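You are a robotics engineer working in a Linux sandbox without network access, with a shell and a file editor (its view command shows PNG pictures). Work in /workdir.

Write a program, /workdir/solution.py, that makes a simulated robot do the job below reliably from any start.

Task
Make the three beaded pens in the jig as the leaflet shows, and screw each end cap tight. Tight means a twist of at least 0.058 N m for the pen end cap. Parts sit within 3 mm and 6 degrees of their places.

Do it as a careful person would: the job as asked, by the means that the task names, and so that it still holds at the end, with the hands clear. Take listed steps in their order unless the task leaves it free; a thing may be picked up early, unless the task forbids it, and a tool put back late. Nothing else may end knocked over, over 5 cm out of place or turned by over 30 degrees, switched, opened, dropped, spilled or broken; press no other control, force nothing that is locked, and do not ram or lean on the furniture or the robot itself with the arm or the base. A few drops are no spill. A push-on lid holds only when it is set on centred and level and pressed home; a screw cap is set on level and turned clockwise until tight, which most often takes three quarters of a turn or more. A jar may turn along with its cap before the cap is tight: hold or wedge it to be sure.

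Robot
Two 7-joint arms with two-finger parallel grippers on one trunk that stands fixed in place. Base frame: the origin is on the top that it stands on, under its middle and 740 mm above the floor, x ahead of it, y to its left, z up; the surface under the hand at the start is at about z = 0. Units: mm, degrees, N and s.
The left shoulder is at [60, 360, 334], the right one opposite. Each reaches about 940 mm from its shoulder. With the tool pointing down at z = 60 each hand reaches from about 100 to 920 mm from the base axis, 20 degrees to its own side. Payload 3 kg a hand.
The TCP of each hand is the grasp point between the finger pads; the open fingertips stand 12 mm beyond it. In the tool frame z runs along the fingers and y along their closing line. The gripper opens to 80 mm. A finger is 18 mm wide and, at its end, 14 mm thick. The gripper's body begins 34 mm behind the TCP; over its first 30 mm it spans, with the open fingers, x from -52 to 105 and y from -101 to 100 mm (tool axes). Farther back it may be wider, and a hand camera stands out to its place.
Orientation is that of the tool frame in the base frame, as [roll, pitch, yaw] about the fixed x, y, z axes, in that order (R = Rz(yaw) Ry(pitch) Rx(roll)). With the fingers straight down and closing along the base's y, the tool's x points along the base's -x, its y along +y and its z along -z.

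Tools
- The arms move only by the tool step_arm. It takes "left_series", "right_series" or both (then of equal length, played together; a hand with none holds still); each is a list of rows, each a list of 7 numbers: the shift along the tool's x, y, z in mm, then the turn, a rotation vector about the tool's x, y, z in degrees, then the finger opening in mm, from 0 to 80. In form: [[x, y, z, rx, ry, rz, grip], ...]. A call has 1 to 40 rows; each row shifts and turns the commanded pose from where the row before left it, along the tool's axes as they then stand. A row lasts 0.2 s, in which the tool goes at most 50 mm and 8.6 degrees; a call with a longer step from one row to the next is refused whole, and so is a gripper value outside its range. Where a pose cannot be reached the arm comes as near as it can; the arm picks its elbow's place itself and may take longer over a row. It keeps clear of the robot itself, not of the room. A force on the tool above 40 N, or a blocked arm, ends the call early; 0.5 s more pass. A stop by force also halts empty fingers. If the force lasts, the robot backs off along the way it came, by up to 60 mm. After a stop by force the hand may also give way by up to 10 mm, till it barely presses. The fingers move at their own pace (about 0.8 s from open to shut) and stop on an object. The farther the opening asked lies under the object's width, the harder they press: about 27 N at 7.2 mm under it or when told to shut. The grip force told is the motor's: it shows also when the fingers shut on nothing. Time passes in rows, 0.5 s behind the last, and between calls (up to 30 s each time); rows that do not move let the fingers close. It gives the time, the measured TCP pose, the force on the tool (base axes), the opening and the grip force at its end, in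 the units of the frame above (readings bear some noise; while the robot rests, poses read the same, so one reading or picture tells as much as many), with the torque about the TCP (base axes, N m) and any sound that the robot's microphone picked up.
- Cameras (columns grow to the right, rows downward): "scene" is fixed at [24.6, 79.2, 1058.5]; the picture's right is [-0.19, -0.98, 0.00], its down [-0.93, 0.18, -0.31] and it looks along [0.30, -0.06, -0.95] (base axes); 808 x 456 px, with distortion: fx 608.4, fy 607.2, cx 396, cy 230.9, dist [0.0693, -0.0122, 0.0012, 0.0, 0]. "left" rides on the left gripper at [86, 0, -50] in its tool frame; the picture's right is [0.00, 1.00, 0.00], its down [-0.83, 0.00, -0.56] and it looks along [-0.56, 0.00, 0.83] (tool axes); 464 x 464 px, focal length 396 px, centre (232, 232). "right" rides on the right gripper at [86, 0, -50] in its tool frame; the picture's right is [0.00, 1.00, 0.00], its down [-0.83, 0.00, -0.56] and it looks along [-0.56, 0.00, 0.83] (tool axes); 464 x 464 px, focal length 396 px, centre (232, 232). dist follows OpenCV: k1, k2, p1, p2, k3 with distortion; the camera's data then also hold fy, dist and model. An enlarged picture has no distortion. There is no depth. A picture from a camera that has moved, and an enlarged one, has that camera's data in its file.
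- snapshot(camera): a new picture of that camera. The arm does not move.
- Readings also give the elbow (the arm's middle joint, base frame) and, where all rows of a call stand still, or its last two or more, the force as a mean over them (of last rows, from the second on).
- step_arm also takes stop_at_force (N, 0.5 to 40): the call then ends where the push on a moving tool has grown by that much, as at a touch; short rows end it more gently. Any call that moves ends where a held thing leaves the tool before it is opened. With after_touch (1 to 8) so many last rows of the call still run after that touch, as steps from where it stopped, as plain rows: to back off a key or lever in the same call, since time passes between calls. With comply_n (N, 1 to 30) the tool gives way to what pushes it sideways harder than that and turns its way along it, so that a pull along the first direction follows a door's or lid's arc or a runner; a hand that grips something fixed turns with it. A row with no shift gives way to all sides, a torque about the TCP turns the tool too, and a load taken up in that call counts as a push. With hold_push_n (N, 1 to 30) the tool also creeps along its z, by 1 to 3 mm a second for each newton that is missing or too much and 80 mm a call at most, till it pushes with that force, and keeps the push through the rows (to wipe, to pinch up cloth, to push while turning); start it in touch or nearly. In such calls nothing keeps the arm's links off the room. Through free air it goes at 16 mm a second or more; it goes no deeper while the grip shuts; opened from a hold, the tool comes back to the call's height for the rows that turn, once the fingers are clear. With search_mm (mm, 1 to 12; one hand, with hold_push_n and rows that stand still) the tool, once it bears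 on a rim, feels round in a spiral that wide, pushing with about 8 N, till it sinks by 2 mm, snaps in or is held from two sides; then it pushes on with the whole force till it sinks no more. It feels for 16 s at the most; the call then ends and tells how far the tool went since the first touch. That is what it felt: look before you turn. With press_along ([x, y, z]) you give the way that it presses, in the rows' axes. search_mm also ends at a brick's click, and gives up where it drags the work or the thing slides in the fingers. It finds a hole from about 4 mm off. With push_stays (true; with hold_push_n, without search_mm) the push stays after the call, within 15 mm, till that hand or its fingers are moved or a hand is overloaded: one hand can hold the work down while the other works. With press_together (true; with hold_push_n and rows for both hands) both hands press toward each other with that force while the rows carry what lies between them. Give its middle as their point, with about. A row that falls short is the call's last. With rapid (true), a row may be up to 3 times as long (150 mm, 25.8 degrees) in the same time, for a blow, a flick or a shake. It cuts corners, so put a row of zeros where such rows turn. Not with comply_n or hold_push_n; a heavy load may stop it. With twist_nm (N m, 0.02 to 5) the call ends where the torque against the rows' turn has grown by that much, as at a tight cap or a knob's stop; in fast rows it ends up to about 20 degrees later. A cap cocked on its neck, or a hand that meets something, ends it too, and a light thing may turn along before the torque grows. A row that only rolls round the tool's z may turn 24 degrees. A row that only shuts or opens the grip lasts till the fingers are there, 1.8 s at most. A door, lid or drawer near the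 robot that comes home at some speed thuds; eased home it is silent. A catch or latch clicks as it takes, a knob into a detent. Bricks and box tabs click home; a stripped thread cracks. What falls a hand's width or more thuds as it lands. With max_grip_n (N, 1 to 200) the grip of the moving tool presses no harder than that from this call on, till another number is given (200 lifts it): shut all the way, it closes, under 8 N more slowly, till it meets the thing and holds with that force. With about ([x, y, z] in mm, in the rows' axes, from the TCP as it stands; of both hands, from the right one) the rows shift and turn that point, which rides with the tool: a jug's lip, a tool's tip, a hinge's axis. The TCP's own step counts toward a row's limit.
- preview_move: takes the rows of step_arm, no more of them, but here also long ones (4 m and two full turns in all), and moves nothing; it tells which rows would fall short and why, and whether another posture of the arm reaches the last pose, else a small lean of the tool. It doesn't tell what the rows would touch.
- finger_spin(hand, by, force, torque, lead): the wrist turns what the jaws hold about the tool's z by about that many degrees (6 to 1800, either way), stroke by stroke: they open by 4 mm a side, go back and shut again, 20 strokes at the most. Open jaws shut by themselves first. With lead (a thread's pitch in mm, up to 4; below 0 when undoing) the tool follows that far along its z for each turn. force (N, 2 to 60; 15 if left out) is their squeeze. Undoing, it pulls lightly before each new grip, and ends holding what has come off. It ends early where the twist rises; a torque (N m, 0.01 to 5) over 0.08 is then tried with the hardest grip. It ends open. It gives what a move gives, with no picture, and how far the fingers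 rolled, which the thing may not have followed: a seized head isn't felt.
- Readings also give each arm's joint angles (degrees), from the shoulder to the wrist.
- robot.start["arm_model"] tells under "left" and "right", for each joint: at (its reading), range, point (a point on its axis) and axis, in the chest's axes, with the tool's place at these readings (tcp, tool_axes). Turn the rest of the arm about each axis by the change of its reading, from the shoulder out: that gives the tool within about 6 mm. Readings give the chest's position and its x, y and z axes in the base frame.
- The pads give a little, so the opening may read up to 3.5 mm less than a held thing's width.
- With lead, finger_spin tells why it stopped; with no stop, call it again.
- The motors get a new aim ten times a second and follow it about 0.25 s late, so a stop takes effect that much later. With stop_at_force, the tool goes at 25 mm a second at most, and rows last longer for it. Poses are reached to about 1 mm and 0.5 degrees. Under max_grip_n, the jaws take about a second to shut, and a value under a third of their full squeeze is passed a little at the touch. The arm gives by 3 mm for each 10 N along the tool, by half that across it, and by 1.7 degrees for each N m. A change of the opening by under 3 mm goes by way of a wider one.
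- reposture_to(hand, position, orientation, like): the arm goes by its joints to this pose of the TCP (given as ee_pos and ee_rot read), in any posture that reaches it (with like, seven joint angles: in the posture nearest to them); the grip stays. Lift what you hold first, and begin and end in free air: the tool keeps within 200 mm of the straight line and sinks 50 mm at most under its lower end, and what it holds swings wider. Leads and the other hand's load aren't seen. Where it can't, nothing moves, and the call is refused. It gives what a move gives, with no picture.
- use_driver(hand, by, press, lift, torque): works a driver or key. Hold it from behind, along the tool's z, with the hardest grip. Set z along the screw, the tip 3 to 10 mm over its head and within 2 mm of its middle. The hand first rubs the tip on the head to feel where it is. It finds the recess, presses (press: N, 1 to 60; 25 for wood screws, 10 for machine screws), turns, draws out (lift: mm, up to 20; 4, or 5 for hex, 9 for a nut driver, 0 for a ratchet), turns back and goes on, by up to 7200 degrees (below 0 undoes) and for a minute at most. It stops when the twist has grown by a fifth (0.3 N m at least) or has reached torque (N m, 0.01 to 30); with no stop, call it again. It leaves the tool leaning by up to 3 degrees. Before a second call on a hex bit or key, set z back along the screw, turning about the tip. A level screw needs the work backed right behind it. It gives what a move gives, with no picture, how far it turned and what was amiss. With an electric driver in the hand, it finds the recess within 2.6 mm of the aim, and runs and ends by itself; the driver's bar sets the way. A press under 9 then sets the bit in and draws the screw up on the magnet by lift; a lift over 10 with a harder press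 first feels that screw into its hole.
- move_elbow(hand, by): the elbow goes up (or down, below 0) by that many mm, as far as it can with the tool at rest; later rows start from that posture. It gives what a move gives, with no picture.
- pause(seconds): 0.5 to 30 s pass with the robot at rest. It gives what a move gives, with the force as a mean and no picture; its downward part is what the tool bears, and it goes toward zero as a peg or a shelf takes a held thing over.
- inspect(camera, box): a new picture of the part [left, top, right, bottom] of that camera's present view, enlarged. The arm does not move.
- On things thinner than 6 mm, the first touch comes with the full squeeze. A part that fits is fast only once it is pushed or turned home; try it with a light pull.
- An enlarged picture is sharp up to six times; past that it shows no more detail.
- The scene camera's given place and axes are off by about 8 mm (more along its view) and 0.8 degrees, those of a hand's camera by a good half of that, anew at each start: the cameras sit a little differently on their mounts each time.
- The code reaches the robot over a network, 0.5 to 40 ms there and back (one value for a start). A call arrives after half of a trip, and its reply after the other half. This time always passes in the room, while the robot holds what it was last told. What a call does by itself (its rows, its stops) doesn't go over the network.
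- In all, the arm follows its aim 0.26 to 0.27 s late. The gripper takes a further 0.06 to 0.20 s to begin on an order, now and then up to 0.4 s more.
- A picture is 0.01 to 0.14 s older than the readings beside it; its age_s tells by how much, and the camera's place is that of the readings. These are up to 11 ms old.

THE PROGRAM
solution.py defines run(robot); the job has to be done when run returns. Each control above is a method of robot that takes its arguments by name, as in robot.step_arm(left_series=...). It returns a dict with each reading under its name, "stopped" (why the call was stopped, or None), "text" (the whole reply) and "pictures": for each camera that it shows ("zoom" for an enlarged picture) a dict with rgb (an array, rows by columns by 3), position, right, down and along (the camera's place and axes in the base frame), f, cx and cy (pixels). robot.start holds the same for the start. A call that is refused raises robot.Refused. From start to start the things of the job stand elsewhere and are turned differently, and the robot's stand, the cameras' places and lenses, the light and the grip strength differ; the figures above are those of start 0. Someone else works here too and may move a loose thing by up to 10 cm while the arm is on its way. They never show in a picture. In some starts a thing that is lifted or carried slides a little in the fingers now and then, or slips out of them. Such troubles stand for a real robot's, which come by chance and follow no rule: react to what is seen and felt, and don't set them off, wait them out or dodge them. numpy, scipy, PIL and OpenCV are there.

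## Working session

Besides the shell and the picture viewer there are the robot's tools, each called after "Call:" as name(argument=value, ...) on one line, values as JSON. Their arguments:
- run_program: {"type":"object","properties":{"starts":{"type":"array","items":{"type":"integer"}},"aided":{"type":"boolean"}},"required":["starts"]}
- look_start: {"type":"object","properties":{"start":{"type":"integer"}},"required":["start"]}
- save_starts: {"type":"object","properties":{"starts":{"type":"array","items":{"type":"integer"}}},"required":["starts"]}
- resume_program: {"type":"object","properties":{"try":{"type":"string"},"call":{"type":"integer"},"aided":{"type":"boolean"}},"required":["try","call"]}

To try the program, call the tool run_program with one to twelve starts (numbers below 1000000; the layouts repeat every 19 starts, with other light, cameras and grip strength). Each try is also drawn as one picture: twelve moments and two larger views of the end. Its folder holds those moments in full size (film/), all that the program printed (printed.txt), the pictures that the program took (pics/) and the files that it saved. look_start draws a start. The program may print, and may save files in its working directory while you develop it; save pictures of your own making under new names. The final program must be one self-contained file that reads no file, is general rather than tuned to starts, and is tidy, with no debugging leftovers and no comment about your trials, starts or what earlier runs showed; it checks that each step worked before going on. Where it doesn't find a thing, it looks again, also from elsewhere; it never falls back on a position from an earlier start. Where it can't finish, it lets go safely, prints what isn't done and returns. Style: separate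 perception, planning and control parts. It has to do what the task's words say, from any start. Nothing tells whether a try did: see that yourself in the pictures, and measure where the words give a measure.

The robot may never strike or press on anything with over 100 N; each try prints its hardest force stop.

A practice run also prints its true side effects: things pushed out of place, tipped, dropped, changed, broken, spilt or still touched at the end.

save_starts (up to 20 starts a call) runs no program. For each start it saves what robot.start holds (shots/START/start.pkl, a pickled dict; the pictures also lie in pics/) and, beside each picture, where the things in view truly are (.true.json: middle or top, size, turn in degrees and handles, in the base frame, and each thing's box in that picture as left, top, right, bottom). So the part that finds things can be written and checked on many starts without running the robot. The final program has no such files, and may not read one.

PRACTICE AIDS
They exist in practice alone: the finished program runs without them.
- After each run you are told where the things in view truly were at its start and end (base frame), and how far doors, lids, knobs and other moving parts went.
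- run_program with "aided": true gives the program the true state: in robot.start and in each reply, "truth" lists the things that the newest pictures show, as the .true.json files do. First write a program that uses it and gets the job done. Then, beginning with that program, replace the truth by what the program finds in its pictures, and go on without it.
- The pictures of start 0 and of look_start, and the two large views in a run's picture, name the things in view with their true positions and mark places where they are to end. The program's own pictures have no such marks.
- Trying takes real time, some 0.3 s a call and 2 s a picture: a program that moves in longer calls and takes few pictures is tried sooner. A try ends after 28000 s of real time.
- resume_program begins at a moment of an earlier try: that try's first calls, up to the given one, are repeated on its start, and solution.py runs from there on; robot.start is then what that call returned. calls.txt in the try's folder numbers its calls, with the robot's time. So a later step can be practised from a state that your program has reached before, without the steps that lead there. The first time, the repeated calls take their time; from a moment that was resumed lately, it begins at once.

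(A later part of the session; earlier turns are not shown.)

```bash
cd /workdir && cat src/b5_survey.py
```

```text
# ======================================================================================
# Perception: finding things on the table
# ======================================================================================

class Plan:
    """A grid over the work area, onto which views are laid out flat."""

    def __init__(self, cell, low=(40.0, -660.0), high=(660.0, 660.0)):
        self.cell, self.low = cell, np.array(low)
        self.xy = np.dstack(np.meshgrid(*(np.arange(a, b, cell) for a, b in zip(low, high))))
        self.size = self.xy.shape[:2]

    @staticmethod
    def under(view, z, cell):
        """A grid over what a view shows of the table."""
        corners = view.on_level(np.array(view.rgb.shape[1::-1]) * [[0, 0], [0, 1], [1, 0], [1, 1]], z)[:, :2]
        return Plan(cell, np.maximum(corners.min(0), [-200, -750]), np.minimum(corners.max(0), [800, 750]))

    def points(self, z):
        return np.dstack([self.xy, np.full(self.size, z)])

    def edges(self, view, z, faint=2.0):
        """The view's edge field as it would lie on a level, and the cells that it shows."""
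        pixels, shown = view.project(self.points(z)), view.shows(self.points(z))
        blur = 0.4 * self.cell * view.f / (view.eye[2] - z)
        flat = sample(cv2.GaussianBlur(view.rgb, (0, 0), blur), pixels, cv2.BORDER_REPLICATE)
        return edge_field(*sharp_gradients(flat, shown=shown), faint) * shown, shown


def match_flat(shape, plan, field_, yaws):
    """Lays the shape's lines on an edge field at each yaw. Returns the best place and turn."""
    size = [cv2.getOptimalDFTSize(n + 50) for n in plan.size]
    spectrum, best = fft.fft2(field_.astype(np.complex64), size), (-np.inf, None, None)
    for yaw in yaws:
        R = turn(yaw * UP)
        cells, along = np.round(shape.lines.at @ R.T / plan.cell).astype(int), shape.lines.along @ R.T
        stamp = np.zeros(size, np.complex64)
        np.add.at(stamp, (cells[:, 1], cells[:, 0]), -(along[:, 0] + 1j * along[:, 1]) ** 2)
        score = fft.ifft2(spectrum * fft.fft2(stamp).conj()).real[:plan.size[0], :plan.size[1]]
        cell = np.unravel_index(score.argmax(), plan.size)
        best = max(best, (score[cell], np.append(plan.xy[cell], 0.0), R), key=lambda entry: entry[0])
    return best[1:]


def find_flat(models, views):
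    """Finds flat things in views from above."""
    plan = Plan(2.0)
    fields, shown = zip(*(plan.edges(view, BOARD_TOP) for view in views))
    field_ = sum(fields) / np.maximum(np.sum(shown, 0), 1)
    field_ = ndimage.gaussian_filter(field_.real, 0.8) + 1j * ndimage.gaussian_filter(field_.imag, 0.8)
    fits = []
    for model in models:
        p, R = match_flat(model.shape, plan, field_, model.yaws)
        patches = [Patch(view, p, 150) for view in sorted(views, key=lambda view: np.linalg.norm(view.eye - p))[:4]]
        fits.append(refine(model.shape, patches, p, R, spread=(5, 5, 0, 0, 0, 5), reaches=(3, 2, 1.2, 0.8, 0.5, 0.5)))
        field_ = field_ * (np.abs((plan.points(0) - p) @ R)[..., :2] > np.add(model.half, 3)).any(-1)
    return fits


def is_gone(model, fit, views):
    """Whether the views clearly miss a flat thing's edges where they were."""
    now = judge(model.shape, [Patch(view, fit.p, 150) for view in views], fit.p, fit.R, reach=1.2)
    return now.support < 0.25 and now.evidence < -10


def find_leaflet(spots, views):
    """Finds the leaflet's face among the spots, then its sides in the views."""
    spots = spots[(np.abs(spots - [500, 0, 145]) < [300, 600, 120]).all(1)]
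    best = (0, 0.0, 0.0)
    for yaw in np.arange(-60, 60, 0.5):
        feet = np.sort(spots @ heading(yaw) - spots[:, 2] / LEAFLET_SLOPE)
        counts = np.searchsorted(feet, feet + 3.0) - np.arange(len(feet))
        best = max(best, (counts.max(), yaw, feet[counts.argmax()] + 1.5)) if len(feet) else best
    count, yaw, foot = best
    if count < 30:
        return None
    R, shape = turn(yaw * UP), leaflet_shape()
    x, y, z = (spots @ R).T
    low, high = np.percentile(y[np.abs(x - z / LEAFLET_SLOPE - foot) < 2], [2, 98])
    patches = [Patch(view, R @ [foot + 60, (low + high) / 2, 100], 500) for view in views]
    middles = np.arange(min(high - LEAFLET_HALF, (low + high) / 2) - 5, max(low + LEAFLET_HALF, (low + high) / 2) + 10, 5.0)
    return best_fit(shape, patches, [(R @ [foot, middle, 0], R) for middle in middles], spread=(2, 5, 0, 0, 0, 0.5), frame=R, reaches=(3, 1.5, 0.8))


def read_labels(jig, views):
    """The jig's three places, each with its label's colour."""
    hsv = [colour_at([view for view in views if view.shows(at)], at, 5.0) for at in jig.p + LABELS_AT @ jig.R.T]
    misfits = [[min(colour_misfit(x, name), 4.0) if name != "black" else 2.0 for name in BARREL.colours] for x in hsv]
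    return [Pen(BARREL.colours[j], i) for i, j in zip(*optimize.linear_sum_assignment(misfits))]


def round_spots(scene, view, level=12.0):
    """Places where the view shows a small closed outline, and how clearly."""
    plan = Plan.under(view, level, 0.9)
    field_, shown = plan.edges(view, level, faint=5.0)
    x, y = np.meshgrid(*2 * [plan.cell * np.arange(-17, 18)])
    scores = []
    for radius in (5.0, 6.5, 8.3, 10.0, 11.5):
        band = np.exp(-0.5 * ((np.hypot(x, y) - radius) / (0.12 * radius)) ** 2)
        wanted = np.exp(2j * np.arctan2(y, x)) * band / band.sum()
        scores.append(sum(cv2.filter2D(take(field_).astype(np.float32), -1, take(wanted)) for take in (np.real, np.imag)))
    score = np.max(scores, 0)
    peaks = (score == ndimage.maximum_filter(score, 13)) & (score > 0.22) & shown
    screens, pegs, spots = scene.screens(), scene.pegs(), []
    for clear, small, place in zip(score[peaks], np.argmax(scores, 0)[peaks] < 2, plan.points(level)[peaks]):
        if in_sight(screens, view.eye, place, 2.0) and not (small and distance_to(pegs, place) < 1.5):
            spots.append((clear, view.on_level(view.project(place), scene.level(place) + level)))
    return spots


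def identify(views, place, shifts, spread_z, finely):
    """The small part that the views show near a place, if any."""
    patches, hsv, best = [Patch(view, place, 14 + np.abs(shifts).max()) for view in views], colour_at(views, place, 6.0), (0.0, None)
    for kind in (ROUND, WOODEN, LANTERN, CAP, DAISY):
        if min(colour_misfit(hsv, name) for name in kind.colours) < 3.0:
            starts = search(kind.shape, patches, place, kind.turns[finely], shifts, 4)
            fit = best_fit(kind.shape, patches, starts, spread=(5, 5, spread_z, 30, 30, 30))
            part = Part(kind, fit.p, fit.R, colour_at(views, fit.p, 0.7 * kind.radius), fit.support)
            worth = fit.evidence - 3 * min(colour_misfit(part.hsv, name) for name in kind.colours) ** 2
            best = max(best, (worth, part if fit.support > 0.4 else None), key=lambda entry: entry[0])
    return best[1]


def clear_views(scene, views, place, count):
    """The nearest views in which nothing stands before a place."""
    screens = scene.screens()
    views = [view for view in views if view.shows(place + circle(9, 0, 6)).all() and in_sight(screens, view.eye, place)]
    return sorted(views, key=lambda view: np.linalg.norm(view.eye - place))[:count]


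def find_small_parts(scene, views, wanted, most):
    """Looks at the clearest spots of the views, at the places that are wanted."""
    spots, tried, parts = [spot for view in views for spot in round_spots(scene, view)], [], []
    for _, place in sorted(spots, key=lambda spot: -spot[0]):
        if len(tried) < most and wanted(place) and all(np.linalg.norm(place - other) > 8 for other in tried) \
                and all(np.linalg.norm((place - part.p)[:2]) > part.kind.radius + 2 for part in parts):
            tried.append(place)
            place = np.append(place[:2], scene.level(place) + 9.0)
            seeing = clear_views(scene, views, place, 2)
            parts += filter(None, [identify(seeing, place, shift_grid(9.0, 1.0, [-3.0, 0.0, 3.0]), 2.5, False)] if seeing else [])
    parts.sort(key=lambda part: -part.support)
    return [part for i, part in enumerate(parts)
            if all(np.linalg.norm((part.p - other.p)[:2]) > 0.6 * (part.kind.radius + other.kind.radius) for other in parts[:i])]


def measure_part(part, views):
    """What close views show at a part's place."""
    found = identify(views, part.p, shift_grid(6.0, 0.7, np.arange(-3.0, 4.0, 1.5)), 4.0, True)
    return found and stood_up(found)


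def stood_up(part):
    """A part that is nearly upright stands exactly so."""
    return replace(part, R=turn_onto(part.axis, UP * np.sign(part.axis[2])) @ part.R) if part.lean < 6 else part


def find_hole(daisy, views):
    """A daisy's hole runs through one of four pairs of petals. Returns the daisy turned to the
    likeliest of them, and whether the views clearly show a hole there."""
    findings = []
    for roll in (0, 45, 90, 135):
        turned, dark, seen = replace(daisy, R=daisy.R @ turn([0, roll, 0])), 0.02, 0.2
        for view, end in product(views, (1, -1)):
            spots = turned.p + [[x, y, 10.9 * end] for y in (-3.5, -0.8, 0.8, 3.5) for x in (-0.5, 0.5)] @ turned.R.T
            facing = end * turned.axis @ unit(view.eye - turned.p)
            if facing > 0.35 and view.shows(spots).all():
                shades = sample(view.rgb, view.project(spots)).reshape(4, -1).mean(1)
                dark, seen = dark + facing * (1 - shades[1:3].mean() / max(shades[[0, 3]].min(), 1.0)), seen + facing
        findings.append((dark / seen, turned))
    darkness, likeliest = max(findings, key=lambda finding: finding[0])
    return stood_up(likeliest), darkness > 0.22


def measure_barrel(views, foot, yaw, sunk, beaded=0.0, lean=2.4):
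    """The barrel that stands in a hole with its foot at that place."""
    shape, pivot = barrel_shape(sunk, beaded), foot + sunk / 2 * UP
    patches = [Patch(view, foot + (sunk / 2 + BARREL_HALF + 10) * UP, 55) for view in views]
    turns = [turn(tilt) @ turn(yaw * UP) for tilt in shift_grid(lean, 0.6, [0.0])]
    starts = [(pivot + (BARREL_HALF - sunk / 2) * R[:, 2], R) for R in turns]
    starts.sort(key=lambda start: -judge(shape, patches, *start, reach=0.7).evidence)
    fit = best_fit(shape, patches, starts[:4], spread=(2, 2, 1, 2, 2, 8))
    starts = sorted(((fit.p, R) for R in spun([fit.R], range(-28, 30, 4))), key=lambda start: -judge(shape, patches, *start, reach=0.3).evidence)
    fit = best_fit(shape, patches, starts[:3], spread=(1, 1, 1, 1, 1, 4), reaches=(0.35, 0.25, 0.2, 0.2))
    return Part(BARREL, fit.p, fit.R, colour_at(views, fit.p - 14 * fit.R[:, 2], 3.0), fit.support, sunk)


def find_barrels(views, holes):
    """The barrels that stand in these holes."""
    found = []
    for foot, yaw, depth in holes:
        seeing = [view for view in views if view.shows(foot + [[0, 0, 30], [0, 0, 85]]).all()]
        seeing.sort(key=lambda view: abs(angle_between(view.eye - foot - 60 * UP, UP) - 30))
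        found += [measure_barrel(seeing[:3], foot, yaw, depth, lean=1.2)] if seeing else []
    return [part for part in found if part.support > 0.25]


def strangeness(view, colour):
    """For each pixel how far it is from a colour."""
    return np.minimum(colour_misfit(cv2.cvtColor(view.rgb / np.float32(255), cv2.COLOR_RGB2HSV), colour), 3.0).astype(np.float32)


def streaks(view, strange):
    """Where a view shows a streak of a colour, as long and as wide as a barrel's body: how clearly, its middle and its direction."""
    plan = Plan.under(view, 10.0, 1.5)
    points, (x, y) = plan.points(10.0), np.meshgrid(*2 * [plan.cell * np.arange(-22, 23)])
    flat, yaws, scores = np.where(view.shows(points), sample(strange, view.project(points)), np.float32(3.0)), np.arange(0.0, 180.0, 5.0), []
    for c, s, _ in heading(yaws):
        long, aside = np.abs(c * x + s * y) < 30, np.abs(c * y - s * x)
        body, flanks = long & (aside < 4.5), long & (np.abs(aside - 11) < 2.5)
        scores.append(cv2.filter2D(flat, -1, flanks / flanks.sum() - body / body.sum()))
    score = np.max(scores, 0)
    peaks = (score == ndimage.maximum_filter(score, 21)) & (score > 0.7)
    return list(zip(score[peaks], points[peaks], heading(yaws[np.argmax(scores, 0)[peaks]])))


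def measure_fallen(views, poses, reaches=(2.0, 1.4, 1.0, 0.7, 0.5, 0.35)):
    """The barrel that lies or leans at about one of these poses."""
    shape, patches = BARREL.shape, [Patch(view, poses[0][0], 90) for view in views]
    fit = best_fit(shape, patches, poses, spread=(5, 5, 8, 8, 8, 8), reaches=reaches)
    for shifts, rolls in ((np.arange(-9.0, 9.1, 0.6), [0]), ([0.0], range(-28, 30, 4))):
        starts = [(fit.p + shift * fit.R[:, 2], R) for shift in shifts for R in spun([fit.R], rolls)]
        starts.sort(key=lambda start: -judge(shape, patches, *start, reach=0.35).evidence)
        fit = best_fit(shape, patches, starts[:3], spread=(1, 1, 1, 1, 1, 4), frame=fit.R, reaches=(0.5, 0.35, 0.25, 0.2))
    return Part(BARREL, fit.p, fit.R, colour_at(views, fit.p - BODY_BELOW * fit.R[:, 2], 4.0), fit.support)


def find_fallen(views, colour, taken):
    """The barrel of that colour which lies or leans somewhere, away from the places that are taken."""
    strange, found = {view: strangeness(view, colour) for view in views}, []
    seen = sorted(((*streak, view) for view in views for streak in streaks(view, strange[view])), key=lambda streak: -streak[0])
    along = np.array([-40, -28, -20, -10, 0, 10, 20, 28, 40])[:, None]
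    for _, place, direction, first in seen[:8]:
        sight, rises = unit(first.eye - place), np.radians(np.arange(-72.0, 73.0, 4.0))[:, None]
        middles = place + np.array([(z - 10) / sight[2] * sight + shift * direction for z in np.arange(6.0, 75.0, 3.0) for shift in range(-9, 10, 3)])
        axes = unit(direction + np.tan(rises) * sight)
        points = middles[:, None, None] + along * axes[:, None]
        seeing = sorted((view for view in views if view.shows(place + along * direction).all()), key=lambda view: np.linalg.norm(view.eye - place))[:3]
        cost = np.abs(axes[:, 2]) / 4 + middles[:, 2:] / 300 + 9.0 * (middles[:, 2:] - 40 * np.abs(axes[:, 2]) < 0)
        for view in seeing:
            blurred = cv2.GaussianBlur(strange[view], (0, 0), 3.0 * view.f / view.depth(place))
            cost = cost + sample(blurred, view.project(points), cv2.BORDER_REPLICATE) @ np.where(np.abs(along[:, 0]) < 30, 1.0, -1.0) / 7 / len(seeing)
        i, j = np.unravel_index(cost.argmin(), cost.shape)
        poses = [(middles[i] + BODY_BELOW * way, turn_onto(UP, way)) for way in (axes[j], -axes[j])]
        found += [measure_fallen(seeing, poses)] if seeing else []
    found = [part for part in found if part.support > 0.3 and colour_misfit(part.hsv, colour) < 3.0 and part.p[2] > -10
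             and all(np.linalg.norm(part.p - place) > 25 for place in taken)]
    return sorted(found, key=lambda part: -part.support)[:1]


def measure_socket(views, place, jig_R, heights=(0.0,)):
    shape, R = socket_shape(), jig_R @ turn(90 * UP)
    patches = [Patch(view, place - 10 * UP, 28) for view in views]
    starts = search(shape, patches, place, spun([R], (-3, 0, 3)), shift_grid(5.0, 0.5, heights), 2)
    return best_fit(shape, patches, starts, spread=(3, 3, 0.5, 0, 0, 3))


def measure_again(part, view):
    """Where one more view shows a part that may have shifted a little on the table."""
    fit = refine(part.shape, [Patch(view, part.p, 0.5 * part.kind.length + 10)], part.p, part.R, spread=(0.7, 0.7, 0.1, 0.3, 0.3, 1))
    return replace(part, p=fit.p, R=fit.R, support=fit.support)


def slides_of(gripped, view):
    """How a held part may have moved between the pads: its swings about them, the places to
    look round, the shifts from these, and how freely it may be fitted along the tool's x."""
    if gripped.kind is not BARREL:
        sight = unit((gripped.p - CAMERA_AT) * [1, 0, 1]) @ view.tool_R.T
        across = cross(sight, view.tool_R[:, 1])
        return np.arange(-24.0, 25.0, 6.0), np.outer(range(-8, 9, 4), sight), np.outer(np.arange(-10.0, 10.1, 0.5), across), 3.0
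    upright = gripped.carried(view.tool_p, view.tool_R).lean < 10
    swings, drops = (np.arange(-6.0, 6.1, 0.6), range(0, 40, 5)) if upright else (np.arange(-90.0, 90.1, 0.9), range(0, 10, 5))
    return swings, -np.outer(drops, UP), np.outer(np.arange(-2.5, 2.6, 0.5), UP), 0.05


def measure_load(gripped, view):
    """Where a view of the hand's own camera shows the part that it holds (tool frame): where
    it was gripped, unless it clearly has slid between the pads or swung about them."""
    kind, part = gripped.kind, gripped.carried(view.tool_p, view.tool_R)
    spare = max(kind.length / 2 - kind.radius, 0.0)
    pivot = np.clip(-gripped.p @ gripped.axis, -spare, spare) * UP
    shape, patches, at = kind.shape.about(pivot), [Patch(view, part.p, 0.7 * kind.length + 14)], part.p + part.R @ pivot
    about_x, about_z = (3, 0.4) if kind is BARREL and abs(gripped.axis[0]) > 0.7 else (1, 3)
    kept = refine(shape, patches, at, part.R, spread=(0.05, 0.5, 2.0, about_x, 0.5, about_z), frame=view.tool_R)
    swings, slides, shifts, along_x = slides_of(gripped, view)
    if kind is BARREL:      # its heavy body does not swing up
        swings = [swing for swing in swings if (turn([0, swing, 0]) - np.eye(3))[2] @ gripped.axis * (BODY_BELOW + pivot[2]) < 2.0]
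    turns = [turn(swing * view.tool_R[:, 1]) @ part.R for swing in swings]
    starts = [start for slide in slides for start in search(shape, patches, at + slide, turns, shifts, 2)]
    slid = best_fit(shape, patches, starts, spread=(along_x, 0.5, 2.0, about_x, 4, about_z), frame=view.tool_R)
    fit = slid if slid.evidence > kept.evidence + 7 + (0.2 if kind is BARREL else 1.0) * abs(kept.evidence) else kept
    return replace(gripped, p=fit.p - fit.R @ pivot, R=fit.R, support=fit.support).seen_from(view.tool_p, view.tool_R)


def measure_seat(kind, barrel, seat, views, turns, highest):
    """Where on a barrel's rod the views show a part of that kind: at its seat, or up to so far above."""
    patches = [Patch(view, barrel.p + (seat + 4) * barrel.axis, 26) for view in views]
    shifts = np.array([rise * barrel.axis + shift for rise in np.arange(-2.0, highest, 0.7) for shift in shift_grid(1.5, 0.5, [0.0])])
    starts = search(kind.shape, patches, barrel.p + seat * barrel.axis, turns, shifts, 3)
    return best_fit(kind.shape, patches, starts, spread=(0.7, 0.7, 3, 2, 2, 8))
```

```bash
cd /workdir && cat src/c_plan.py
```

```text
# ======================================================================================
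# Planning: the arm's reach and the hand's bulk
# ======================================================================================

class Kinematics:
    """An arm's joints, to tell which poses it can take."""
    FOLDED, APART = 222.0, 268.0        # how near the wrist may come to its own shoulder, and to the other upper arm
    STRETCHED = 700.0                   # and how far it may go from its own

    def __init__(self, model, chest_p, chest_R):
        self.zero, self.limits = np.array(model["at"]), np.array(model["range"]) + [3.0, -3.0]
        self.points, self.axes = chest_p + np.array(model["point"]) @ chest_R.T, unit(model["axis"]) @ chest_R.T
        self.tcp, self.tool = chest_p + chest_R @ model["tcp"], chest_R @ np.transpose(model["tool_axes"])
        self.shoulder, self.sense = self.points[0], np.sign(self.axes[0, 2])
        wrist = (self.tcp - self.points[4]) @ self.tool
        self.hand_length, self.wrist_offset = wrist[2], np.hypot(*wrist[:2])
        self.other_arm = self.shoulder * [1, -1, 1] + 115 * UP

    def azimuth(self, place):
        return bearing(place - self.shoulder)

    def radius(self, place):
        return float(np.linalg.norm((place - self.shoulder)[:2]))

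    def span(self, pose):
        """The least distance from the shoulder that a pose leaves the wrist."""
        along = pose.R[:, 2]
        reach = pose.p - self.hand_length * along - self.shoulder
        return np.hypot(reach @ along, np.linalg.norm(cross(reach, along)) - self.wrist_offset)

    def crowding(self, pose):
        """By how much a pose brings the wrist too near its own shoulder, and the other arm."""
        apart = pose.p - self.hand_length * pose.R[:, 2] - self.other_arm
        return self.FOLDED - self.span(pose), self.APART - np.linalg.norm([*apart[:2], min(apart[2], 0.0)])

    def eased(self, pose):
        """The pose, moved aside as far as the wrist needs."""
        for _ in range(12):
            own, other, far = np.maximum([*self.crowding(pose), self.span(pose) - self.STRETCHED], 0.0)
            if own + other + far < 0.5:
                break
            pose = pose.shifted((own - far) * heading(self.azimuth(pose.p)) + other * heading(bearing(pose.p - self.other_arm)))
        return pose

    def middle_yaw(self, place):
        """The yaw at a place from which the wrist can turn equally far both ways."""
        return self.azimuth(place) - self.sense * self.limits[6].mean()

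    def yaws(self, place, yaws):
        """Each way round by which the wrist can have these yaws at a place."""
        middle, half = self.middle_yaw(place), np.ptp(self.limits[6]) / 2 - 8.0
        return [yaw + lap for yaw in yaws for lap in (-360, 0, 360) if abs(yaw + lap - middle) <= half]

    def upright(self, pose):
        """Joint angles, with the elbow up, that come roughly to a pose."""
        azimuth = self.azimuth(pose.p)
        return [self.sense * azimuth, -10.0, 0.0, 130.0, 0.0, 55.0, self.sense * (azimuth - pose.yaw)]

    def forward(self, angles):
        R, shift, points, axes = np.tile(np.eye(3), (len(angles), 1, 1)), 0.0, [], []
        for point, axis, angle in zip(self.points, self.axes, (angles - self.zero).T):
            points.append(R @ point + shift)
            axes.append(R @ axis)
            R = R @ turn(np.outer(angle, axis))
            shift = points[-1] - R @ point
        return R @ self.tcp + shift, R @ self.tool, np.stack(points, 1), np.stack(axes, 1)

    def solve(self, poses):
        """For each pose: whether it is in reach, the joint angles and the joints' places."""
        p, R = np.array([pose.p for pose in poses]), tool_axes(*np.transpose([(pose.yaw, pose.tilt) for pose in poses]))
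        angles = np.array([self.upright(pose) for pose in poses])
        for _ in range(30):
            tcp, tool, points, axes = self.forward(angles)
            miss = np.hstack([p - tcp, 200 * np.radians(rotvec_of(R @ tool.transpose(0, 2, 1)))])
            reached = np.linalg.norm(miss, axis=1) < 2.0
            if reached.all():
                break
            slopes = np.concatenate([cross(axes, tcp[:, None] - points), 200 * axes], 2)
            for _ in range(2):
                step = np.degrees(slopes @ np.linalg.solve(slopes.transpose(0, 2, 1) @ slopes + 150 * np.eye(6), miss[..., None]))[..., 0]
                slopes = slopes * ~np.where(step > 0, angles >= self.limits[:, 1], angles <= self.limits[:, 0])[..., None]
            angles = np.clip(angles + step / np.maximum(np.abs(step).max(1, keepdims=True) / 20, 1), *self.limits.T)
        return reached, angles, points


def balls_in(low, high, radius, step, margin=0.0):
    """Balls (x, y, z, radius) that line a box."""
    low, high = np.add(low, radius), np.subtract(high, radius)
    ticks = [np.linspace(a, b, 1 + int(np.ceil(max(b - a, 0) / step))) for a, b in zip(low, high)]
    centres = np.array(list(product(*ticks)))
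    centres = centres[(np.isclose(centres, low) | np.isclose(centres, high)).any(1)]
    return np.column_stack([centres, np.full(len(centres), radius + margin)])


FINGER = np.vstack([balls_in([-9, 0, -5], [9, 14.4, 12], 0.0, 3.8), balls_in([-10, 4, -15], [10, 21, -3], 3.0, 6.0, 1.0),
                    balls_in([-11, 10, -34], [11, 26, -14], 3.0, 6.0, 1.0)])
HAND = np.vstack([balls_in([-19, -101, -150], [19, 101, -34], 10.0, 15.0, 4.0), balls_in([-52, -11, -80], [-28, 11, -44], 8.0, 9.0, 4.0),
                  [[x, 0, z, radius] for x, z, radius in ((90, -65, 22), (66, -76, 13), (52, -83, 13), (38, -90, 13))],
                  [[*centre, 15.0] for z in (-117, -140) for centre in circle(34, z, 12)[:-1]], [[0, 0, -165, 50], [0, 0, -210, 55]]])


def balls_of(part):
    """Balls that cover a part."""
    along = np.arange(min(part.kind.radius - part.kind.length / 2, 0.0), part.kind.length / 2 - part.kind.radius + 4, 8.0)
    return np.column_stack([part.p + along[:, None] * part.axis, np.full(len(along), part.kind.radius + 1)])


def clearances(scene, poses, openings, but=None, load=None, joints=None):
    """For each pose how far the hand keeps from the table and its slabs, and from all else."""
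    p, R = np.array([pose.p for pose in poses]), tool_axes(*np.transpose([(pose.yaw, pose.tilt) for pose in poses]))
    spread = np.broadcast_to(openings, len(poses))[:, None, None] * R[:, None, :, 1] / 2
    groups = [(FINGER, spread), (FINGER * [1, -1, 1, 1], -spread), (HAND, 0.0)] + ([(balls_of(load), 0.0)] if load else [])
    groups = [((p[:, None] + shift + balls[:, :3] @ R.transpose(0, 2, 1)).astype(np.float32), balls[:, 3]) for balls, shift in groups]
    if joints is not None:
        forearm = joints[:, 4:5] + np.linspace(0, 1, 7)[:, None] * (joints[:, 3:4] - joints[:, 4:5])
        groups.append((forearm, np.full(7, 62.0)))
    slabs, others, floor, rest = scene.slabs(), scene.obstacles(but), np.inf, np.inf
    for centres, radii in groups:
        horizon = radii.max() + 25.0
        floor = np.minimum(floor, (np.minimum(distance_to(slabs, centres, horizon), centres[..., 2]) - radii).min(1))
        rest = np.minimum(rest, (distance_to(others, centres, horizon) - radii).min(1))
    return floor, rest


# ======================================================================================
# Planning: choosing poses and ways
# ======================================================================================

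FINGER_PLAY = 6.0                                   # how much wider than a part the fingers are opened
TILTS = (0, 12, -12, 24, -24, -32, 35, 45, 50)      # at which the hand can work on the table
COARSE, FINE = (15.0, TILTS), (5.0, range(-32, 51, 4))                  # the step of the yaws, and the tilts, to try


@dataclass
class Option:
    cost: float
    pose: Pose
    opening: float
    load: Part = None           # the part as it lies in the tool frame
    direct: bool = True         # whether, so held, it can go straight onto its pen
    arm: object = None

    @property
    def width(self):
        return self.opening - FINGER_PLAY


def cheapest(options, surcharge, batch=48):
    """Yields the options in the order of their cost plus a surcharge that is dear to work out."""
    options, ready = sorted((option for option in options if np.isfinite(option.cost)), key=lambda option: option.cost), []
    while options or ready:
        if options and (not ready or options[0].cost < ready[0].cost):
            some, options = options[:batch], options[batch:]
            ready += [replace(option, cost=option.cost + extra) for option, extra in zip(some, surcharge(some)) if np.isfinite(extra)]
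            ready.sort(key=lambda option: option.cost)
        else:
            yield ready.pop(0)


def distinct(options, most):
    """Yields options, so many at the most, that differ clearly from those before them."""
    given = []
    for option in options:
        if not any(option.pose.near(other) for other in given):
            given.append(option.pose)
            yield option
            if len(given) == most:
                return


def workable(scene, kinematics, options, least, ample, but=None, load=None, least_floor=0.8):
    """Yields the options that are in reach and keep the least clearance; ample clearance counts in their favour."""
    def surcharge(some):
        poses = [option.pose for option in some]
        reached, _, joints = kinematics.solve(poses)
        floor, rest = clearances(scene, poses, [option.opening for option in some], but, load, joints)
        return np.where(reached & (floor > least_floor) & (rest > least), 4 * np.clip((ample - rest) / (ample - least), 0, 1) ** 2, np.inf)

    return cheapest(options, surcharge)


def strain(kinematics, pose, lift=0.0):
    """How awkward a pose, from which the hand has to rise straight, is for the arm."""
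    crowding = max(*kinematics.crowding(pose), *kinematics.crowding(pose.raised(lift)))
    twist, stretch = pose.yaw - kinematics.middle_yaw(pose.p), kinematics.span(pose) - 600
    return np.inf if crowding > 0 else max(crowding + 20, 0) / 20 + (max(stretch, 0) / 55) ** 2 + (twist / 130) ** 4


def viewpoints(scene, kinematics, place, depths, yaw, opening, load, eyes, but=None, lean=0, along=None):
    """Poses with the fingers pointing at a place, near a yaw and a lean, that see it from elsewhere
    than the eyes given, and if so asked from along a line."""
    screens, options = scene.screens(but), []
    aside = 70.0 if load and load.kind is BARREL and load.p[0] > 10 else 0.0        # to see past a barrel that lies before the camera
    for (rank, depth), tilt, way in product(enumerate(depths), (0, -20, 20, 40, -35, 55), kinematics.yaws(place, yaw + np.arange(-180, 180, 20))):
        pose = Pose.putting([0, aside, depth], place, way, tilt)
        eye = pose.p + pose.R @ CAMERA_AT
        apart = min([angle_between(eye - place, other - place) for other in eyes], default=90.0)
        cost = rank + abs(tilt - lean) / 15 + abs(way - yaw) / 80 + (max(38 - apart, 0) / 9) ** 2 + strain(kinematics, pose)
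        options.append(Option(cost if along is None else cost / 4 - 15 * abs(unit(eye - place) @ along), pose, opening))
    return (option for option in workable(scene, kinematics, options, 8.0, 14.0, load=load)
            if in_sight(screens, option.pose.p + option.pose.R @ CAMERA_AT, place, skip=20.0))


def overviews(scene, kinematics, place, height, yaw, opening, load):
    """Poses that look down on a place."""
    poses = [Pose.looking_at(place, way, tilt, height) for tilt in (CAMERA_DOWN_TILT, 20, 5, 48) for way in kinematics.yaws(place, range(-180, 180, 20))]
    options = [Option(abs(pose.yaw - yaw) / 80 + abs(pose.tilt - CAMERA_DOWN_TILT) / 8 + strain(kinematics, pose), pose, opening) for pose in poses]
    return workable(scene, kinematics, options, 15.0, 24.0, load=load)


def closings(part, step):
    """Yaws to grip a part at, each with the turn that the pads then give it and how far it stays askew."""
    kind, grid = part.kind, np.arange(-180.0, 180.0, step)
    if kind.flats:
        lines = [sign * part.R @ heading(flat) for flat in kind.flats for sign in (1, -1)]
        lines = [line for line in lines if abs(line[2]) < 0.55]
        return [(bearing(line) - 90, turn_onto(line, unit(line * [1, 1, 0])), 0.1 * angle_between(line, line * [1, 1, 0])) for line in lines]
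    found = []
    for yaw in np.append(grid, wrap(bearing(part.axis) + np.array([0, 180]))):
        line = heading(yaw + 90)
        askew = abs(angle_between(part.axis, line) - 90)
        squared = turn_onto(part.axis, part.axis - (part.axis @ line) * line)
        found += [(yaw, np.eye(3), askew)] if kind is ROUND or askew > 85 and kind is not BARREL else [(yaw, squared, 0.3 * askew)] if askew < 16 else []
    return found


def upright_tilts(load):
    """The tool's tilts at which the part that it holds stands upright."""
    tilts = [np.degrees(np.arctan2(sign * load.axis[0], -sign * load.axis[2])) for sign in ((1, -1) if load.kind.reversible else (1,))]
    return sorted((float(tilt) for tilt in tilts if abs(tilt) < 100), key=abs)


def clear_height(part):
    """How far a part is lifted to be clear of its peg or holder."""
    return 45.0 if part.kind is BARREL else 25.0


def grip_places(part):
    """Where a part can be gripped, each with its surface there: a barrel by its rod, or by its body if it has fallen."""
    points = part.kind.shape.points
    if part.kind is not BARREL:
        return [(part.p, points)]
    return [(part.p + along * part.axis, points[np.abs(points[:, 2] - along) < 30] if along < 0 else circle(1.5, along))
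            for along in ((41.0,) if part.sunk else (41.0, 58.0, 24.0, -5.0, -40.0))]


def holds(scene, kind, place, tilt):
    """Where in the tool frame a part's place can lie when it is gripped at a tilt, and how much worse than the best that is."""
    c, s, found = np.cos(np.radians(tilt)), np.sin(np.radians(tilt)), []
    levels = {scene.level(place + shift) for shift in circle(22.0, 0.0, 8) if scene.level(place + shift) > scene.level(place)}
    for level, aside in product({scene.level(place), *levels}, (0, 3, -3)):
        x = float(np.clip(aside - tilt / 7, -6, 6))
        least = (12 * c + 9 * abs(s) + 1.7 + level - place[2] + x * s) / c
        z = max(3.0, least, min(least + 0.6, 7.1))          # the fingertips keep a little farther off where that costs no hold
        shallow = max(z - (10.0 if kind is DAISY else 7.0), 0.0)
        if shallow < (3.5 if kind is BARREL else 7.5):
            found.append((np.array([x, 0.0, z]), abs(aside) / 2.5 + z / 20 + min(shallow ** 2 / 2, 1.5 * shallow)))
    return found


def fouls_hand(load):
    """Whether a held part would touch the hand's body."""
    balls = balls_of(load)
    return (np.linalg.norm(balls[:, None, :3] - HAND[:, :3], axis=2) < HAND[:, 3] + 2.0).any()


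def grasps(scene, kinematics, part, yaw_step, tilts):
    """Ways to grip a part, the best first."""
    options, kind = [], part.kind
    for rank, (place, surface) in enumerate(grip_places(part)):
        places = [(tilt, *hold) for tilt in tilts for hold in holds(scene, kind, place, tilt)]
        for yaw, squaring, askew in closings(part, yaw_step):
            squared = replace(part, p=place + squaring @ (part.p - place), R=squaring @ part.R, sunk=0.0)
            width = 2 * np.abs(surface @ squared.R.T @ heading(yaw + 90)).max()
            for way, (tilt, point, poor) in product(kinematics.yaws(place, [yaw]), places):
                pose = Pose.putting(point, place, way, tilt)
                cost = rank / 2 + abs(tilt) / 20 + poor + strain(kinematics, pose, clear_height(part)) + (kind is DAISY and width > 15) / 2
                load = squared.seen_from(pose.p, pose.R)
                if np.isfinite(cost) and not (kind is BARREL and fouls_hand(load)):
                    upright = [abs(tilt) for tilt in upright_tilts(load) if askew < 6 and poor < 4.5 and (kind is not CAP or abs(tilt) < 20)]
                    if upright:
                        options.append(Option(cost + askew / 2 + upright[0] / 25 + 2 * (kind is CAP and upright[0] > 5), pose, width + FINGER_PLAY, load))
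                    if not part.sunk:
                        options.append(Option(cost + 9 + min(askew, 8) / 2 + least_unrest(load) / 8, pose, width + FINGER_PLAY, load, direct=False))
    return workable(scene, kinematics, options, 0.8, 5.0, but=part)


def least_unrest(load):
    """How far from resting a held part can be set down."""
    rises = tool_axes(np.zeros(len(TILTS)), np.array(TILTS))[:, 2] @ load.axis
    if load.kind is BARREL:
        return float(np.degrees(np.arcsin(min(np.abs(rises).min(), 1.0))))
    return float(np.degrees(np.arccos(min((np.abs(rises) if load.kind.reversible else rises).max(), 1.0))))


def free_spots(scene, kinematics, near):
    """Places on the bare table with room all round, in easy reach."""
    spots = Plan(15.0, (200, -480), (470, 480)).points(1.0).reshape(-1, 3)
    room = np.minimum(distance_to(scene.obstacles() + scene.slabs(), spots, 50.0), distance_to(scene.screens(), spots + 45 * UP, 130.0) / 2.6)
    radius = np.linalg.norm((spots - kinematics.shoulder)[:, :2], axis=1)
    on_table = spots[:, 1].clip(scene.barrel_board.p[1] - 100, scene.peg_board.p[1] + 120) == spots[:, 1]
    cost = (50 - room) / 5 + np.maximum(np.abs(radius - 480) - 110, 0) / 15 + np.linalg.norm(spots - near, axis=1) / 400
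    order = [i for i in np.argsort(cost) if room[i] > 20 and on_table[i]]
    return [(spots[i] * [1, 1, 0], cost[i]) for i in order[:40:5]]


def shut_in(scene, arms, parts):
    """Those of the parts that none of the arms could grip once the pens stand."""
    barrels = [Part(BARREL, scene.socket(pen) * [1, 1, 0] + (PLATE_TOP + BARREL_HALF) * UP, np.eye(3), None, sunk=1.0) for pen in scene.pens]
    later = replace(scene, parts=[part for part in scene.parts if part.kind is not BARREL],
                    pens=[replace(pen, stack=[BARREL, ROUND, DAISY, ROUND, CAP], barrel=barrel) for pen, barrel in zip(scene.pens, barrels)])
    return [part for part in parts if not any(any(grasps(later, kinematics, part, *COARSE)) for kinematics in arms)]


def set_downs(scene, kinematics, load, opening, near):
    """Ways to put a held part on the table, as nearly at rest as may be."""
    options = []
    tilts = [*TILTS, *(tilt for tilt in upright_tilts(load) if -33 < tilt < 50)]
    for (spot, cost), tilt in product(free_spots(scene, kinematics, near), tilts):
        placed = load.carried(np.zeros(3), tool_axes(0.0, tilt))
        fingertips = -(12 * np.cos(np.radians(tilt)) + 9 * abs(np.sin(np.radians(tilt))))
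        lowest = placed.p[2] + (load.kind.shape.points @ placed.R[2]).min()
        height = max(0.2 - lowest, 1.2 - fingertips)
        for way in kinematics.yaws(spot, range(-180, 180, 30)):
            pose = Pose.putting(load.p, spot, way, tilt).at_height(height)
            options.append(Option(cost + placed.unrest / 4 + abs(tilt) / 60 + (height + lowest) / 4 + strain(kinematics, pose, 30), pose, opening, load))
    return workable(scene, kinematics, options, 4.0, 15.0, **(dict(load=load, least_floor=-3.0) if load.kind is BARREL else {}))


def placings(scene, kinematics, load, opening, pen, near_yaw, but=None):
    """Ways to let go of a held part on its pen, or of a barrel in its socket."""
    kind, options = load.kind, []
    if kind is BARREL:
        places, wanted = [scene.socket(pen) + (PLATE_TOP - SOCKET_TOP + BARREL_HALF) * UP], bearing(scene.jig.R[:, 1])
    else:
        rises = [max(pen.seat(kind) + 2, BARREL_HALF - depth) for depth in (28, 21, 14, 8)]
        places, wanted = [pen.barrel.p + rise * pen.barrel.axis for rise in rises], bearing(scene.jig.R[:, 0])
    for (rank, place), tilt in product(enumerate(places), upright_tilts(load)):
        tilt = 0.0 if abs(tilt) < (5.0 if kind is CAP else 1.5) else tilt
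        own = bearing(tool_axes(0.0, tilt) @ load.R[:, 0])
        yaws = wanted - own + np.arange(0, 360, kind.period) if kind.period else np.arange(0, 360, 15.0)
        for way in kinematics.yaws(place, wrap(yaws)):
            pose = Pose.putting(load.p, place, way, tilt)
            options.append(Option(rank / 2 + abs(tilt) / 25 + abs(way - near_yaw) / 200 + (kind is CAP and way < kinematics.middle_yaw(place) - 30) * 3 + strain(kinematics, pose, 50), pose, opening, load))
    return workable(scene, kinematics, options, 0.8, 4.0, but)


def entering(load, pose, mouth):
    """The pose, turned like the one given, that puts a held part's lower end at a mouth."""
    return Pose.putting(min(load.ends, key=lambda end: pose.R[2] @ end), mouth, pose.yaw, pose.tilt)


def sweep(kinematics, start, goal):
    """Poses from one to another, swinging round the shoulder."""
    (r0, a0), (r1, a1) = ((kinematics.radius(pose.p), kinematics.azimuth(pose.p)) for pose in (start, goal))
    count = 1 + int(max(np.linalg.norm(goal.p - start.p) / 35, np.hypot(goal.yaw - start.yaw, goal.tilt - start.tilt) / 14))
    poses = [(start.toward(goal, share), share) for share in np.linspace(0, 1, count + 1)]
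    return [replace(pose, p=kinematics.shoulder + (r0 + share * (r1 - r0)) * heading(a0 + share * (a1 - a0))).at_height(pose.p[2]) for pose, share in poses]


def routes(scene, kinematics, start, goal, opening, load):
    """Yields ways, each in legs: up, round the shoulder and down; the lowest first."""
    def shaft(pose, height):
        return [kinematics.eased(pose.at_height(z)) for z in np.linspace(pose.p[2], height, 2 + int((height - pose.p[2]) / 20))[1:]]

    def free(poses, least):
        return not poses or np.min(clearances(scene, poses, opening, load=load)) > least

    azimuth = (kinematics.azimuth(start.p) + kinematics.azimuth(goal.p)) / 2
    between = Pose(kinematics.shoulder + 450 * heading(azimuth), (start.yaw + goal.yaw) / 2)
    least = np.clip(np.linalg.norm((goal.p - start.p)[:2]) / 4 + abs(goal.yaw - start.yaw) / 4, 3.0, 18.0)
    for detour in ([], [between]):
        found = 0
        for height in max(start.p[2], goal.p[2]) + np.array([0, 25, 50, 80, 115, 150, 200, 260, 330]):
            up, down = shaft(start, height), shaft(goal, height)
            stops = [up[-1], *(stop.at_height(height) for stop in detour), down[-1]]
            way = [kinematics.eased(pose) for a, b in zip(stops, stops[1:]) for pose in sweep(kinematics, a, b)[1:]]
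            slanted = [pose for end, leg in ((start, up), (goal, down)) for pose in leg if np.linalg.norm((pose.p - end.p)[:2]) > 2]
            if found < 2 and height < 520 and free([up[-1], *way], least) and free(slanted, 3.0):
                found += 1
                if kinematics.solve(way)[0].all():
                    yield [up, way, [*down[-2::-1], goal]]


def carrying_routes(scene, kinematics, start, goal, opening, load):
    """Yields ways like routes, but first those that keep a load low over the table for as long as there is room."""
    height = max(start.p[2], 65.0)
    if load and goal.p[2] > height + 40:
        low = [kinematics.eased(pose) for pose in sweep(kinematics, start.at_height(height), goal.at_height(height))]
        free = (np.minimum(*clearances(scene, low, opening, load=load)) > 22) & kinematics.solve(low)[0]
        low = low[:max(np.append(free, False).argmin() - 1, 0)]
        if len(low) > 2:
            yield from ([low[:1], low[1:], *legs] for legs in routes(scene, kinematics, low[-1], goal, opening, load))
    yield from routes(scene, kinematics, start, goal, opening, load)
```

```bash
cd /workdir && cat src/d_arm.py
```

```text
# ======================================================================================
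# Control
# ======================================================================================

class Arm:
    """One arm: keeps its commanded pose, turns paths into rows and takes its pictures."""
    ROW_MM, ROW_DEG, ROLL_DEG, CALL_ROWS = 42.0, 8.0, 16.0, 40

    def __init__(self, robot, name, readings):
        self.robot, self.name, self.readings, self.side = robot, name, readings, 1.0 if name == "left" else -1.0
        self.kinematics = Kinematics(readings["arm_model"][name], np.array(readings["chest position"]), np.transpose(readings["chest axes"]))
        self.camera, self.focal, self.drifts = Camera(), readings["pictures"][name]["f"], []
        self.opening, self.gripped_width, self.stopped = self.width, 0.0, ""
        self.load = self.gripped = None     # the part in the fingers, as it lies now and as it was gripped (tool frame)
        self.note_drift(readings["pictures"][name])
        self.resync()

    def read(self, what):
        return self.readings[f"{self.name}_{what}"]

    def call(self, control, **arguments):
        try:
            reply = getattr(self.robot, control)(**arguments)
        except self.robot.Refused as refusal:
            raise Setback(f"the robot refused: {refusal}") from None
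        self.readings.update({key: value for key, value in reply.items() if key.startswith(("left_", "right_"))})
        self.stopped = reply.get("stopped") or ""
        return reply

    @property
    def offset(self):
        """From the arm's readings to the common frame."""
        return np.median(self.drifts[-25:], 0) + self.camera.arm_offset

    @property
    def p(self):
        return self.read("ee_pos") + self.offset

    @property
    def R(self):
        return Rotation.from_euler("xyz", self.read("ee_rot"), degrees=True).as_matrix()

    @property
    def pose(self):
        R, about = self.R, self.kinematics.azimuth(self.p) - self.kinematics.sense * self.read("joint angles")[6]
        return Pose(self.p, about + wrap(bearing(R[:, 1]) - 90 - about), float(np.degrees(np.arctan2(R[2, 0], -R[2, 2]))))

    @property
    def aim(self):
        return self.commanded.shifted(self.offset)

    @property
    def width(self):
        return self.read("grip_width")

    def resync(self):
        self.commanded, self.commanded_R = self.pose.shifted(-self.offset), self.R

    def rows(self, poses, opening):
        p, R, rows = self.aim.p, self.commanded_R, []
        for pose in poses:
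            rows.append([*map(float, R.T @ (pose.p - p)), *map(float, rotvec_of(R.T @ pose.R)), float(opening)])
            p, R = pose.p, pose.R
        return rows

    def steps_along(self, path, row_mm):
        """Poses one row apart along the path, easing in at its start and out at its end."""
        def rows_between(a, b):
            rolling = np.linalg.norm(b.p - a.p) < 1e-6 and a.tilt == b.tilt == 0
            return max(np.linalg.norm(b.p - a.p) / row_mm, np.hypot(b.yaw - a.yaw, b.tilt - a.tilt) / (self.ROLL_DEG if rolling else self.ROW_DEG), 1e-6)

        marks = np.cumsum([0.0] + [rows_between(a, b) for a, b in zip(path, path[1:])])
        done, speed, poses = 0.0, 0.25, []
        while done < marks[-1] - 1e-4:
            left = marks[-1] - done
            speed = min(1.0, 2 * speed, left if left * row_mm < 4 else 0.6 * left)
            done += speed
            i = min(int(np.searchsorted(marks, done)), len(path) - 1) - 1
            poses.append(path[i].toward(path[i + 1], (done - marks[i]) / (marks[i + 1] - marks[i])))
        return poses

    def play(self, poses, opening=None, **options):
        """Goes through the poses, a row each. Returns whether the last was reached."""
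        self.opening = min(self.opening if opening is None else opening, 80.0)
        for first in range(0, len(poses), self.CALL_ROWS):
            part = poses[first:first + self.CALL_ROWS]
            reply = self.call("step_arm", **{f"{self.name}_series": self.rows(part, self.opening)}, **options)
            stopped = self.stopped or any("out of reach" in key for key in reply)
            if stopped:
                self.resync()
            else:
                self.commanded, self.commanded_R = part[-1].shifted(-self.offset), part[-1].R
            if self.load and self.width < max(self.gripped_width - 3.5, 0.8):
                self.load = None
                raise Setback("it slipped out of the fingers")
            if stopped:
                return False
        return True

    def move(self, *legs, opening=None, row_mm=ROW_MM):
        """Goes along each leg (a list of poses) in turn and comes to rest."""
        poses = [self.aim]
        for leg in legs:
            poses += self.steps_along([poses[-1], *leg], row_mm)
        if not self.play(poses[1:] + [legs[-1][-1]], opening):
            raise Setback("the arm was stopped on its way") if self.stopped else OutOfReach("the arm does not reach there")

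    def can_follow(self, poses, then=()):
        poses = [*poses[:-1:1 + len(poses) // (self.CALL_ROWS - 1 - len(then))], poses[-1], *then]
        reply = self.robot.preview_move(**{f"{self.name}_series": self.rows(poses, self.opening)})
        return "fall short" not in reply["text"]

    def rise(self, dz, row_mm=20.0):
        """Goes straight up, as far as it can."""
        with suppress(OutOfReach):
            self.move([self.aim.raised(dz)], row_mm=row_mm)

    def settle(self, pose, within=0.3):
        """Brings the tool's reading, not only its aim, to a pose."""
        for _ in range(5):
            miss = pose.p - self.p
            if np.linalg.norm(miss * [1, 1, 0.5]) < within:
                break
            self.play([self.aim.shifted(0.8 * miss)] * 2)

    def feel(self, shift, force, row_mm):
        """Moves gently, the last bit most of all. Returns whether it got there untouched."""
        length = np.linalg.norm(shift)
        left = np.append(np.arange(3.0, length, row_mm)[::-1], [2.0, 1.0, 0.0])
        return self.play([self.aim.shifted(shift * (1 - rest / max(length, 1e-6))) for rest in left[left <= length]], stop_at_force=force)

    def reach_down(self, shift):
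        """Lowers the open fingers round a part, and keeps them just off what it stands on."""
        goal = self.p + shift
        if not self.feel(shift, 5.0, 4.0):
            if self.p[2] > goal[2] + 2.5:
                raise Setback("the fingers met something")
            self.rise(1.0)

    def grip(self, force):
        self.play([self.aim] * 3, 0.0, max_grip_n=force)
        self.gripped_width = self.width

    def release(self, opening):
        self.load = None
        self.play([self.aim] * 2, opening)

    def roll_about(self, point, angle):
        """Turns about the upright through a point of the tool frame; below 0 is clockwise."""
        aim, count = self.aim, int(np.ceil(abs(angle) / 7))
        self.play([Pose.putting(point, aim.p + aim.R @ point, aim.yaw + angle * (i + 1) / count, aim.tilt) for i in range(count)])

    def spin(self, angle, force, torque, lead):
        """Screws down what lies between the fingers. Returns whether the twist rose."""
        self.call("finger_spin", hand=self.name, by=angle, force=force, torque=torque, lead=lead)
        self.resync()
        self.opening = self.width
        return "twist" in self.stopped

    @property
    def swivelled(self):
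        """Whether the elbow has wandered far to a side."""
        return abs(self.read("joint angles")[2]) > 50

    def straighten(self, pose):
        """Takes an untilted pose in free air with the elbow up."""
        self.call("reposture_to", hand=self.name, position=pose.p.tolist(), orientation=[180.0, 0.0, wrap(pose.yaw + 180.0)],
                  like=self.kinematics.solve([pose])[1][0].tolist())
        self.resync()

    def wrench(self, angle, twist):
        """Turns what it grips clockwise, by that angle at the most. Returns whether it met that twist."""
        rows = [[0.0, 0.0, 0.0, 0.0, 0.0, angle / 10, 0.0]] * 10
        self.call("step_arm", **{f"{self.name}_series": rows}, twist_nm=twist)
        self.resync()
        return "twist" in self.stopped or "torque" in self.stopped

    def burden(self):
        """The weight that the hand bears."""
        return -self.call("pause", seconds=0.5)[f"{self.name}_mean force"][2]

    def note_drift(self, picture):
        self.drifts.append(np.subtract(picture["position"], self.read("ee_pos") + self.R @ CAMERA_AT))

    def picture(self, box=None):
        if box is None:
            picture = self.call("snapshot", camera=self.name)["pictures"][self.name]
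        else:
            picture = self.call("inspect", camera=self.name, box=[int(side) for side in box])["pictures"]["zoom"]
        self.note_drift(picture)
        return picture

    def view(self):
        return View(self.picture(), self.camera, self.width)

    def fine_views(self):
        """The whole picture, and the same twice as fine."""
        whole = self.picture()
        half = len(whole["rgb"]) // 2
        quarters = [self.picture([x, y, x + half, y + half]) for y, x in product((0, half), repeat=2)]
        return View(whole, self.camera, self.width), View(stitch(whole, quarters), self.camera, self.width)

    def faces(self, place):
        """Whether a place lies well within the camera's picture."""
        local = (place - self.p - self.R @ CAMERA_AT) @ self.R @ CAMERA_AXES
        return np.abs(local[:2]).max() < 0.5 * local[2]

    def close_view(self, *places, reach):
        """An enlarged view of some places and what lies within reach of them."""
        size, axes = len(self.readings["pictures"][self.name]["rgb"]), self.R @ CAMERA_AXES
        local = (np.array(places) - self.p - self.R @ CAMERA_AT - axes @ self.camera.error[:3]) @ axes @ turn(self.camera.error[3:])
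        scales = self.focal / np.maximum(local[:, 2:], 20.0)
        pixels, margins = size / 2 + scales * local[:, :2], scales * reach
        low, high = (pixels - margins).min(0), (pixels + margins).max(0)
        half = int(np.clip((high - low).max() / 2, size / 12, size / 2))
        middle = np.clip(np.round((low + high) / 2), half, size - half)
        return View(self.picture([*(middle - half), *(middle + half)]), self.camera, self.width)
```

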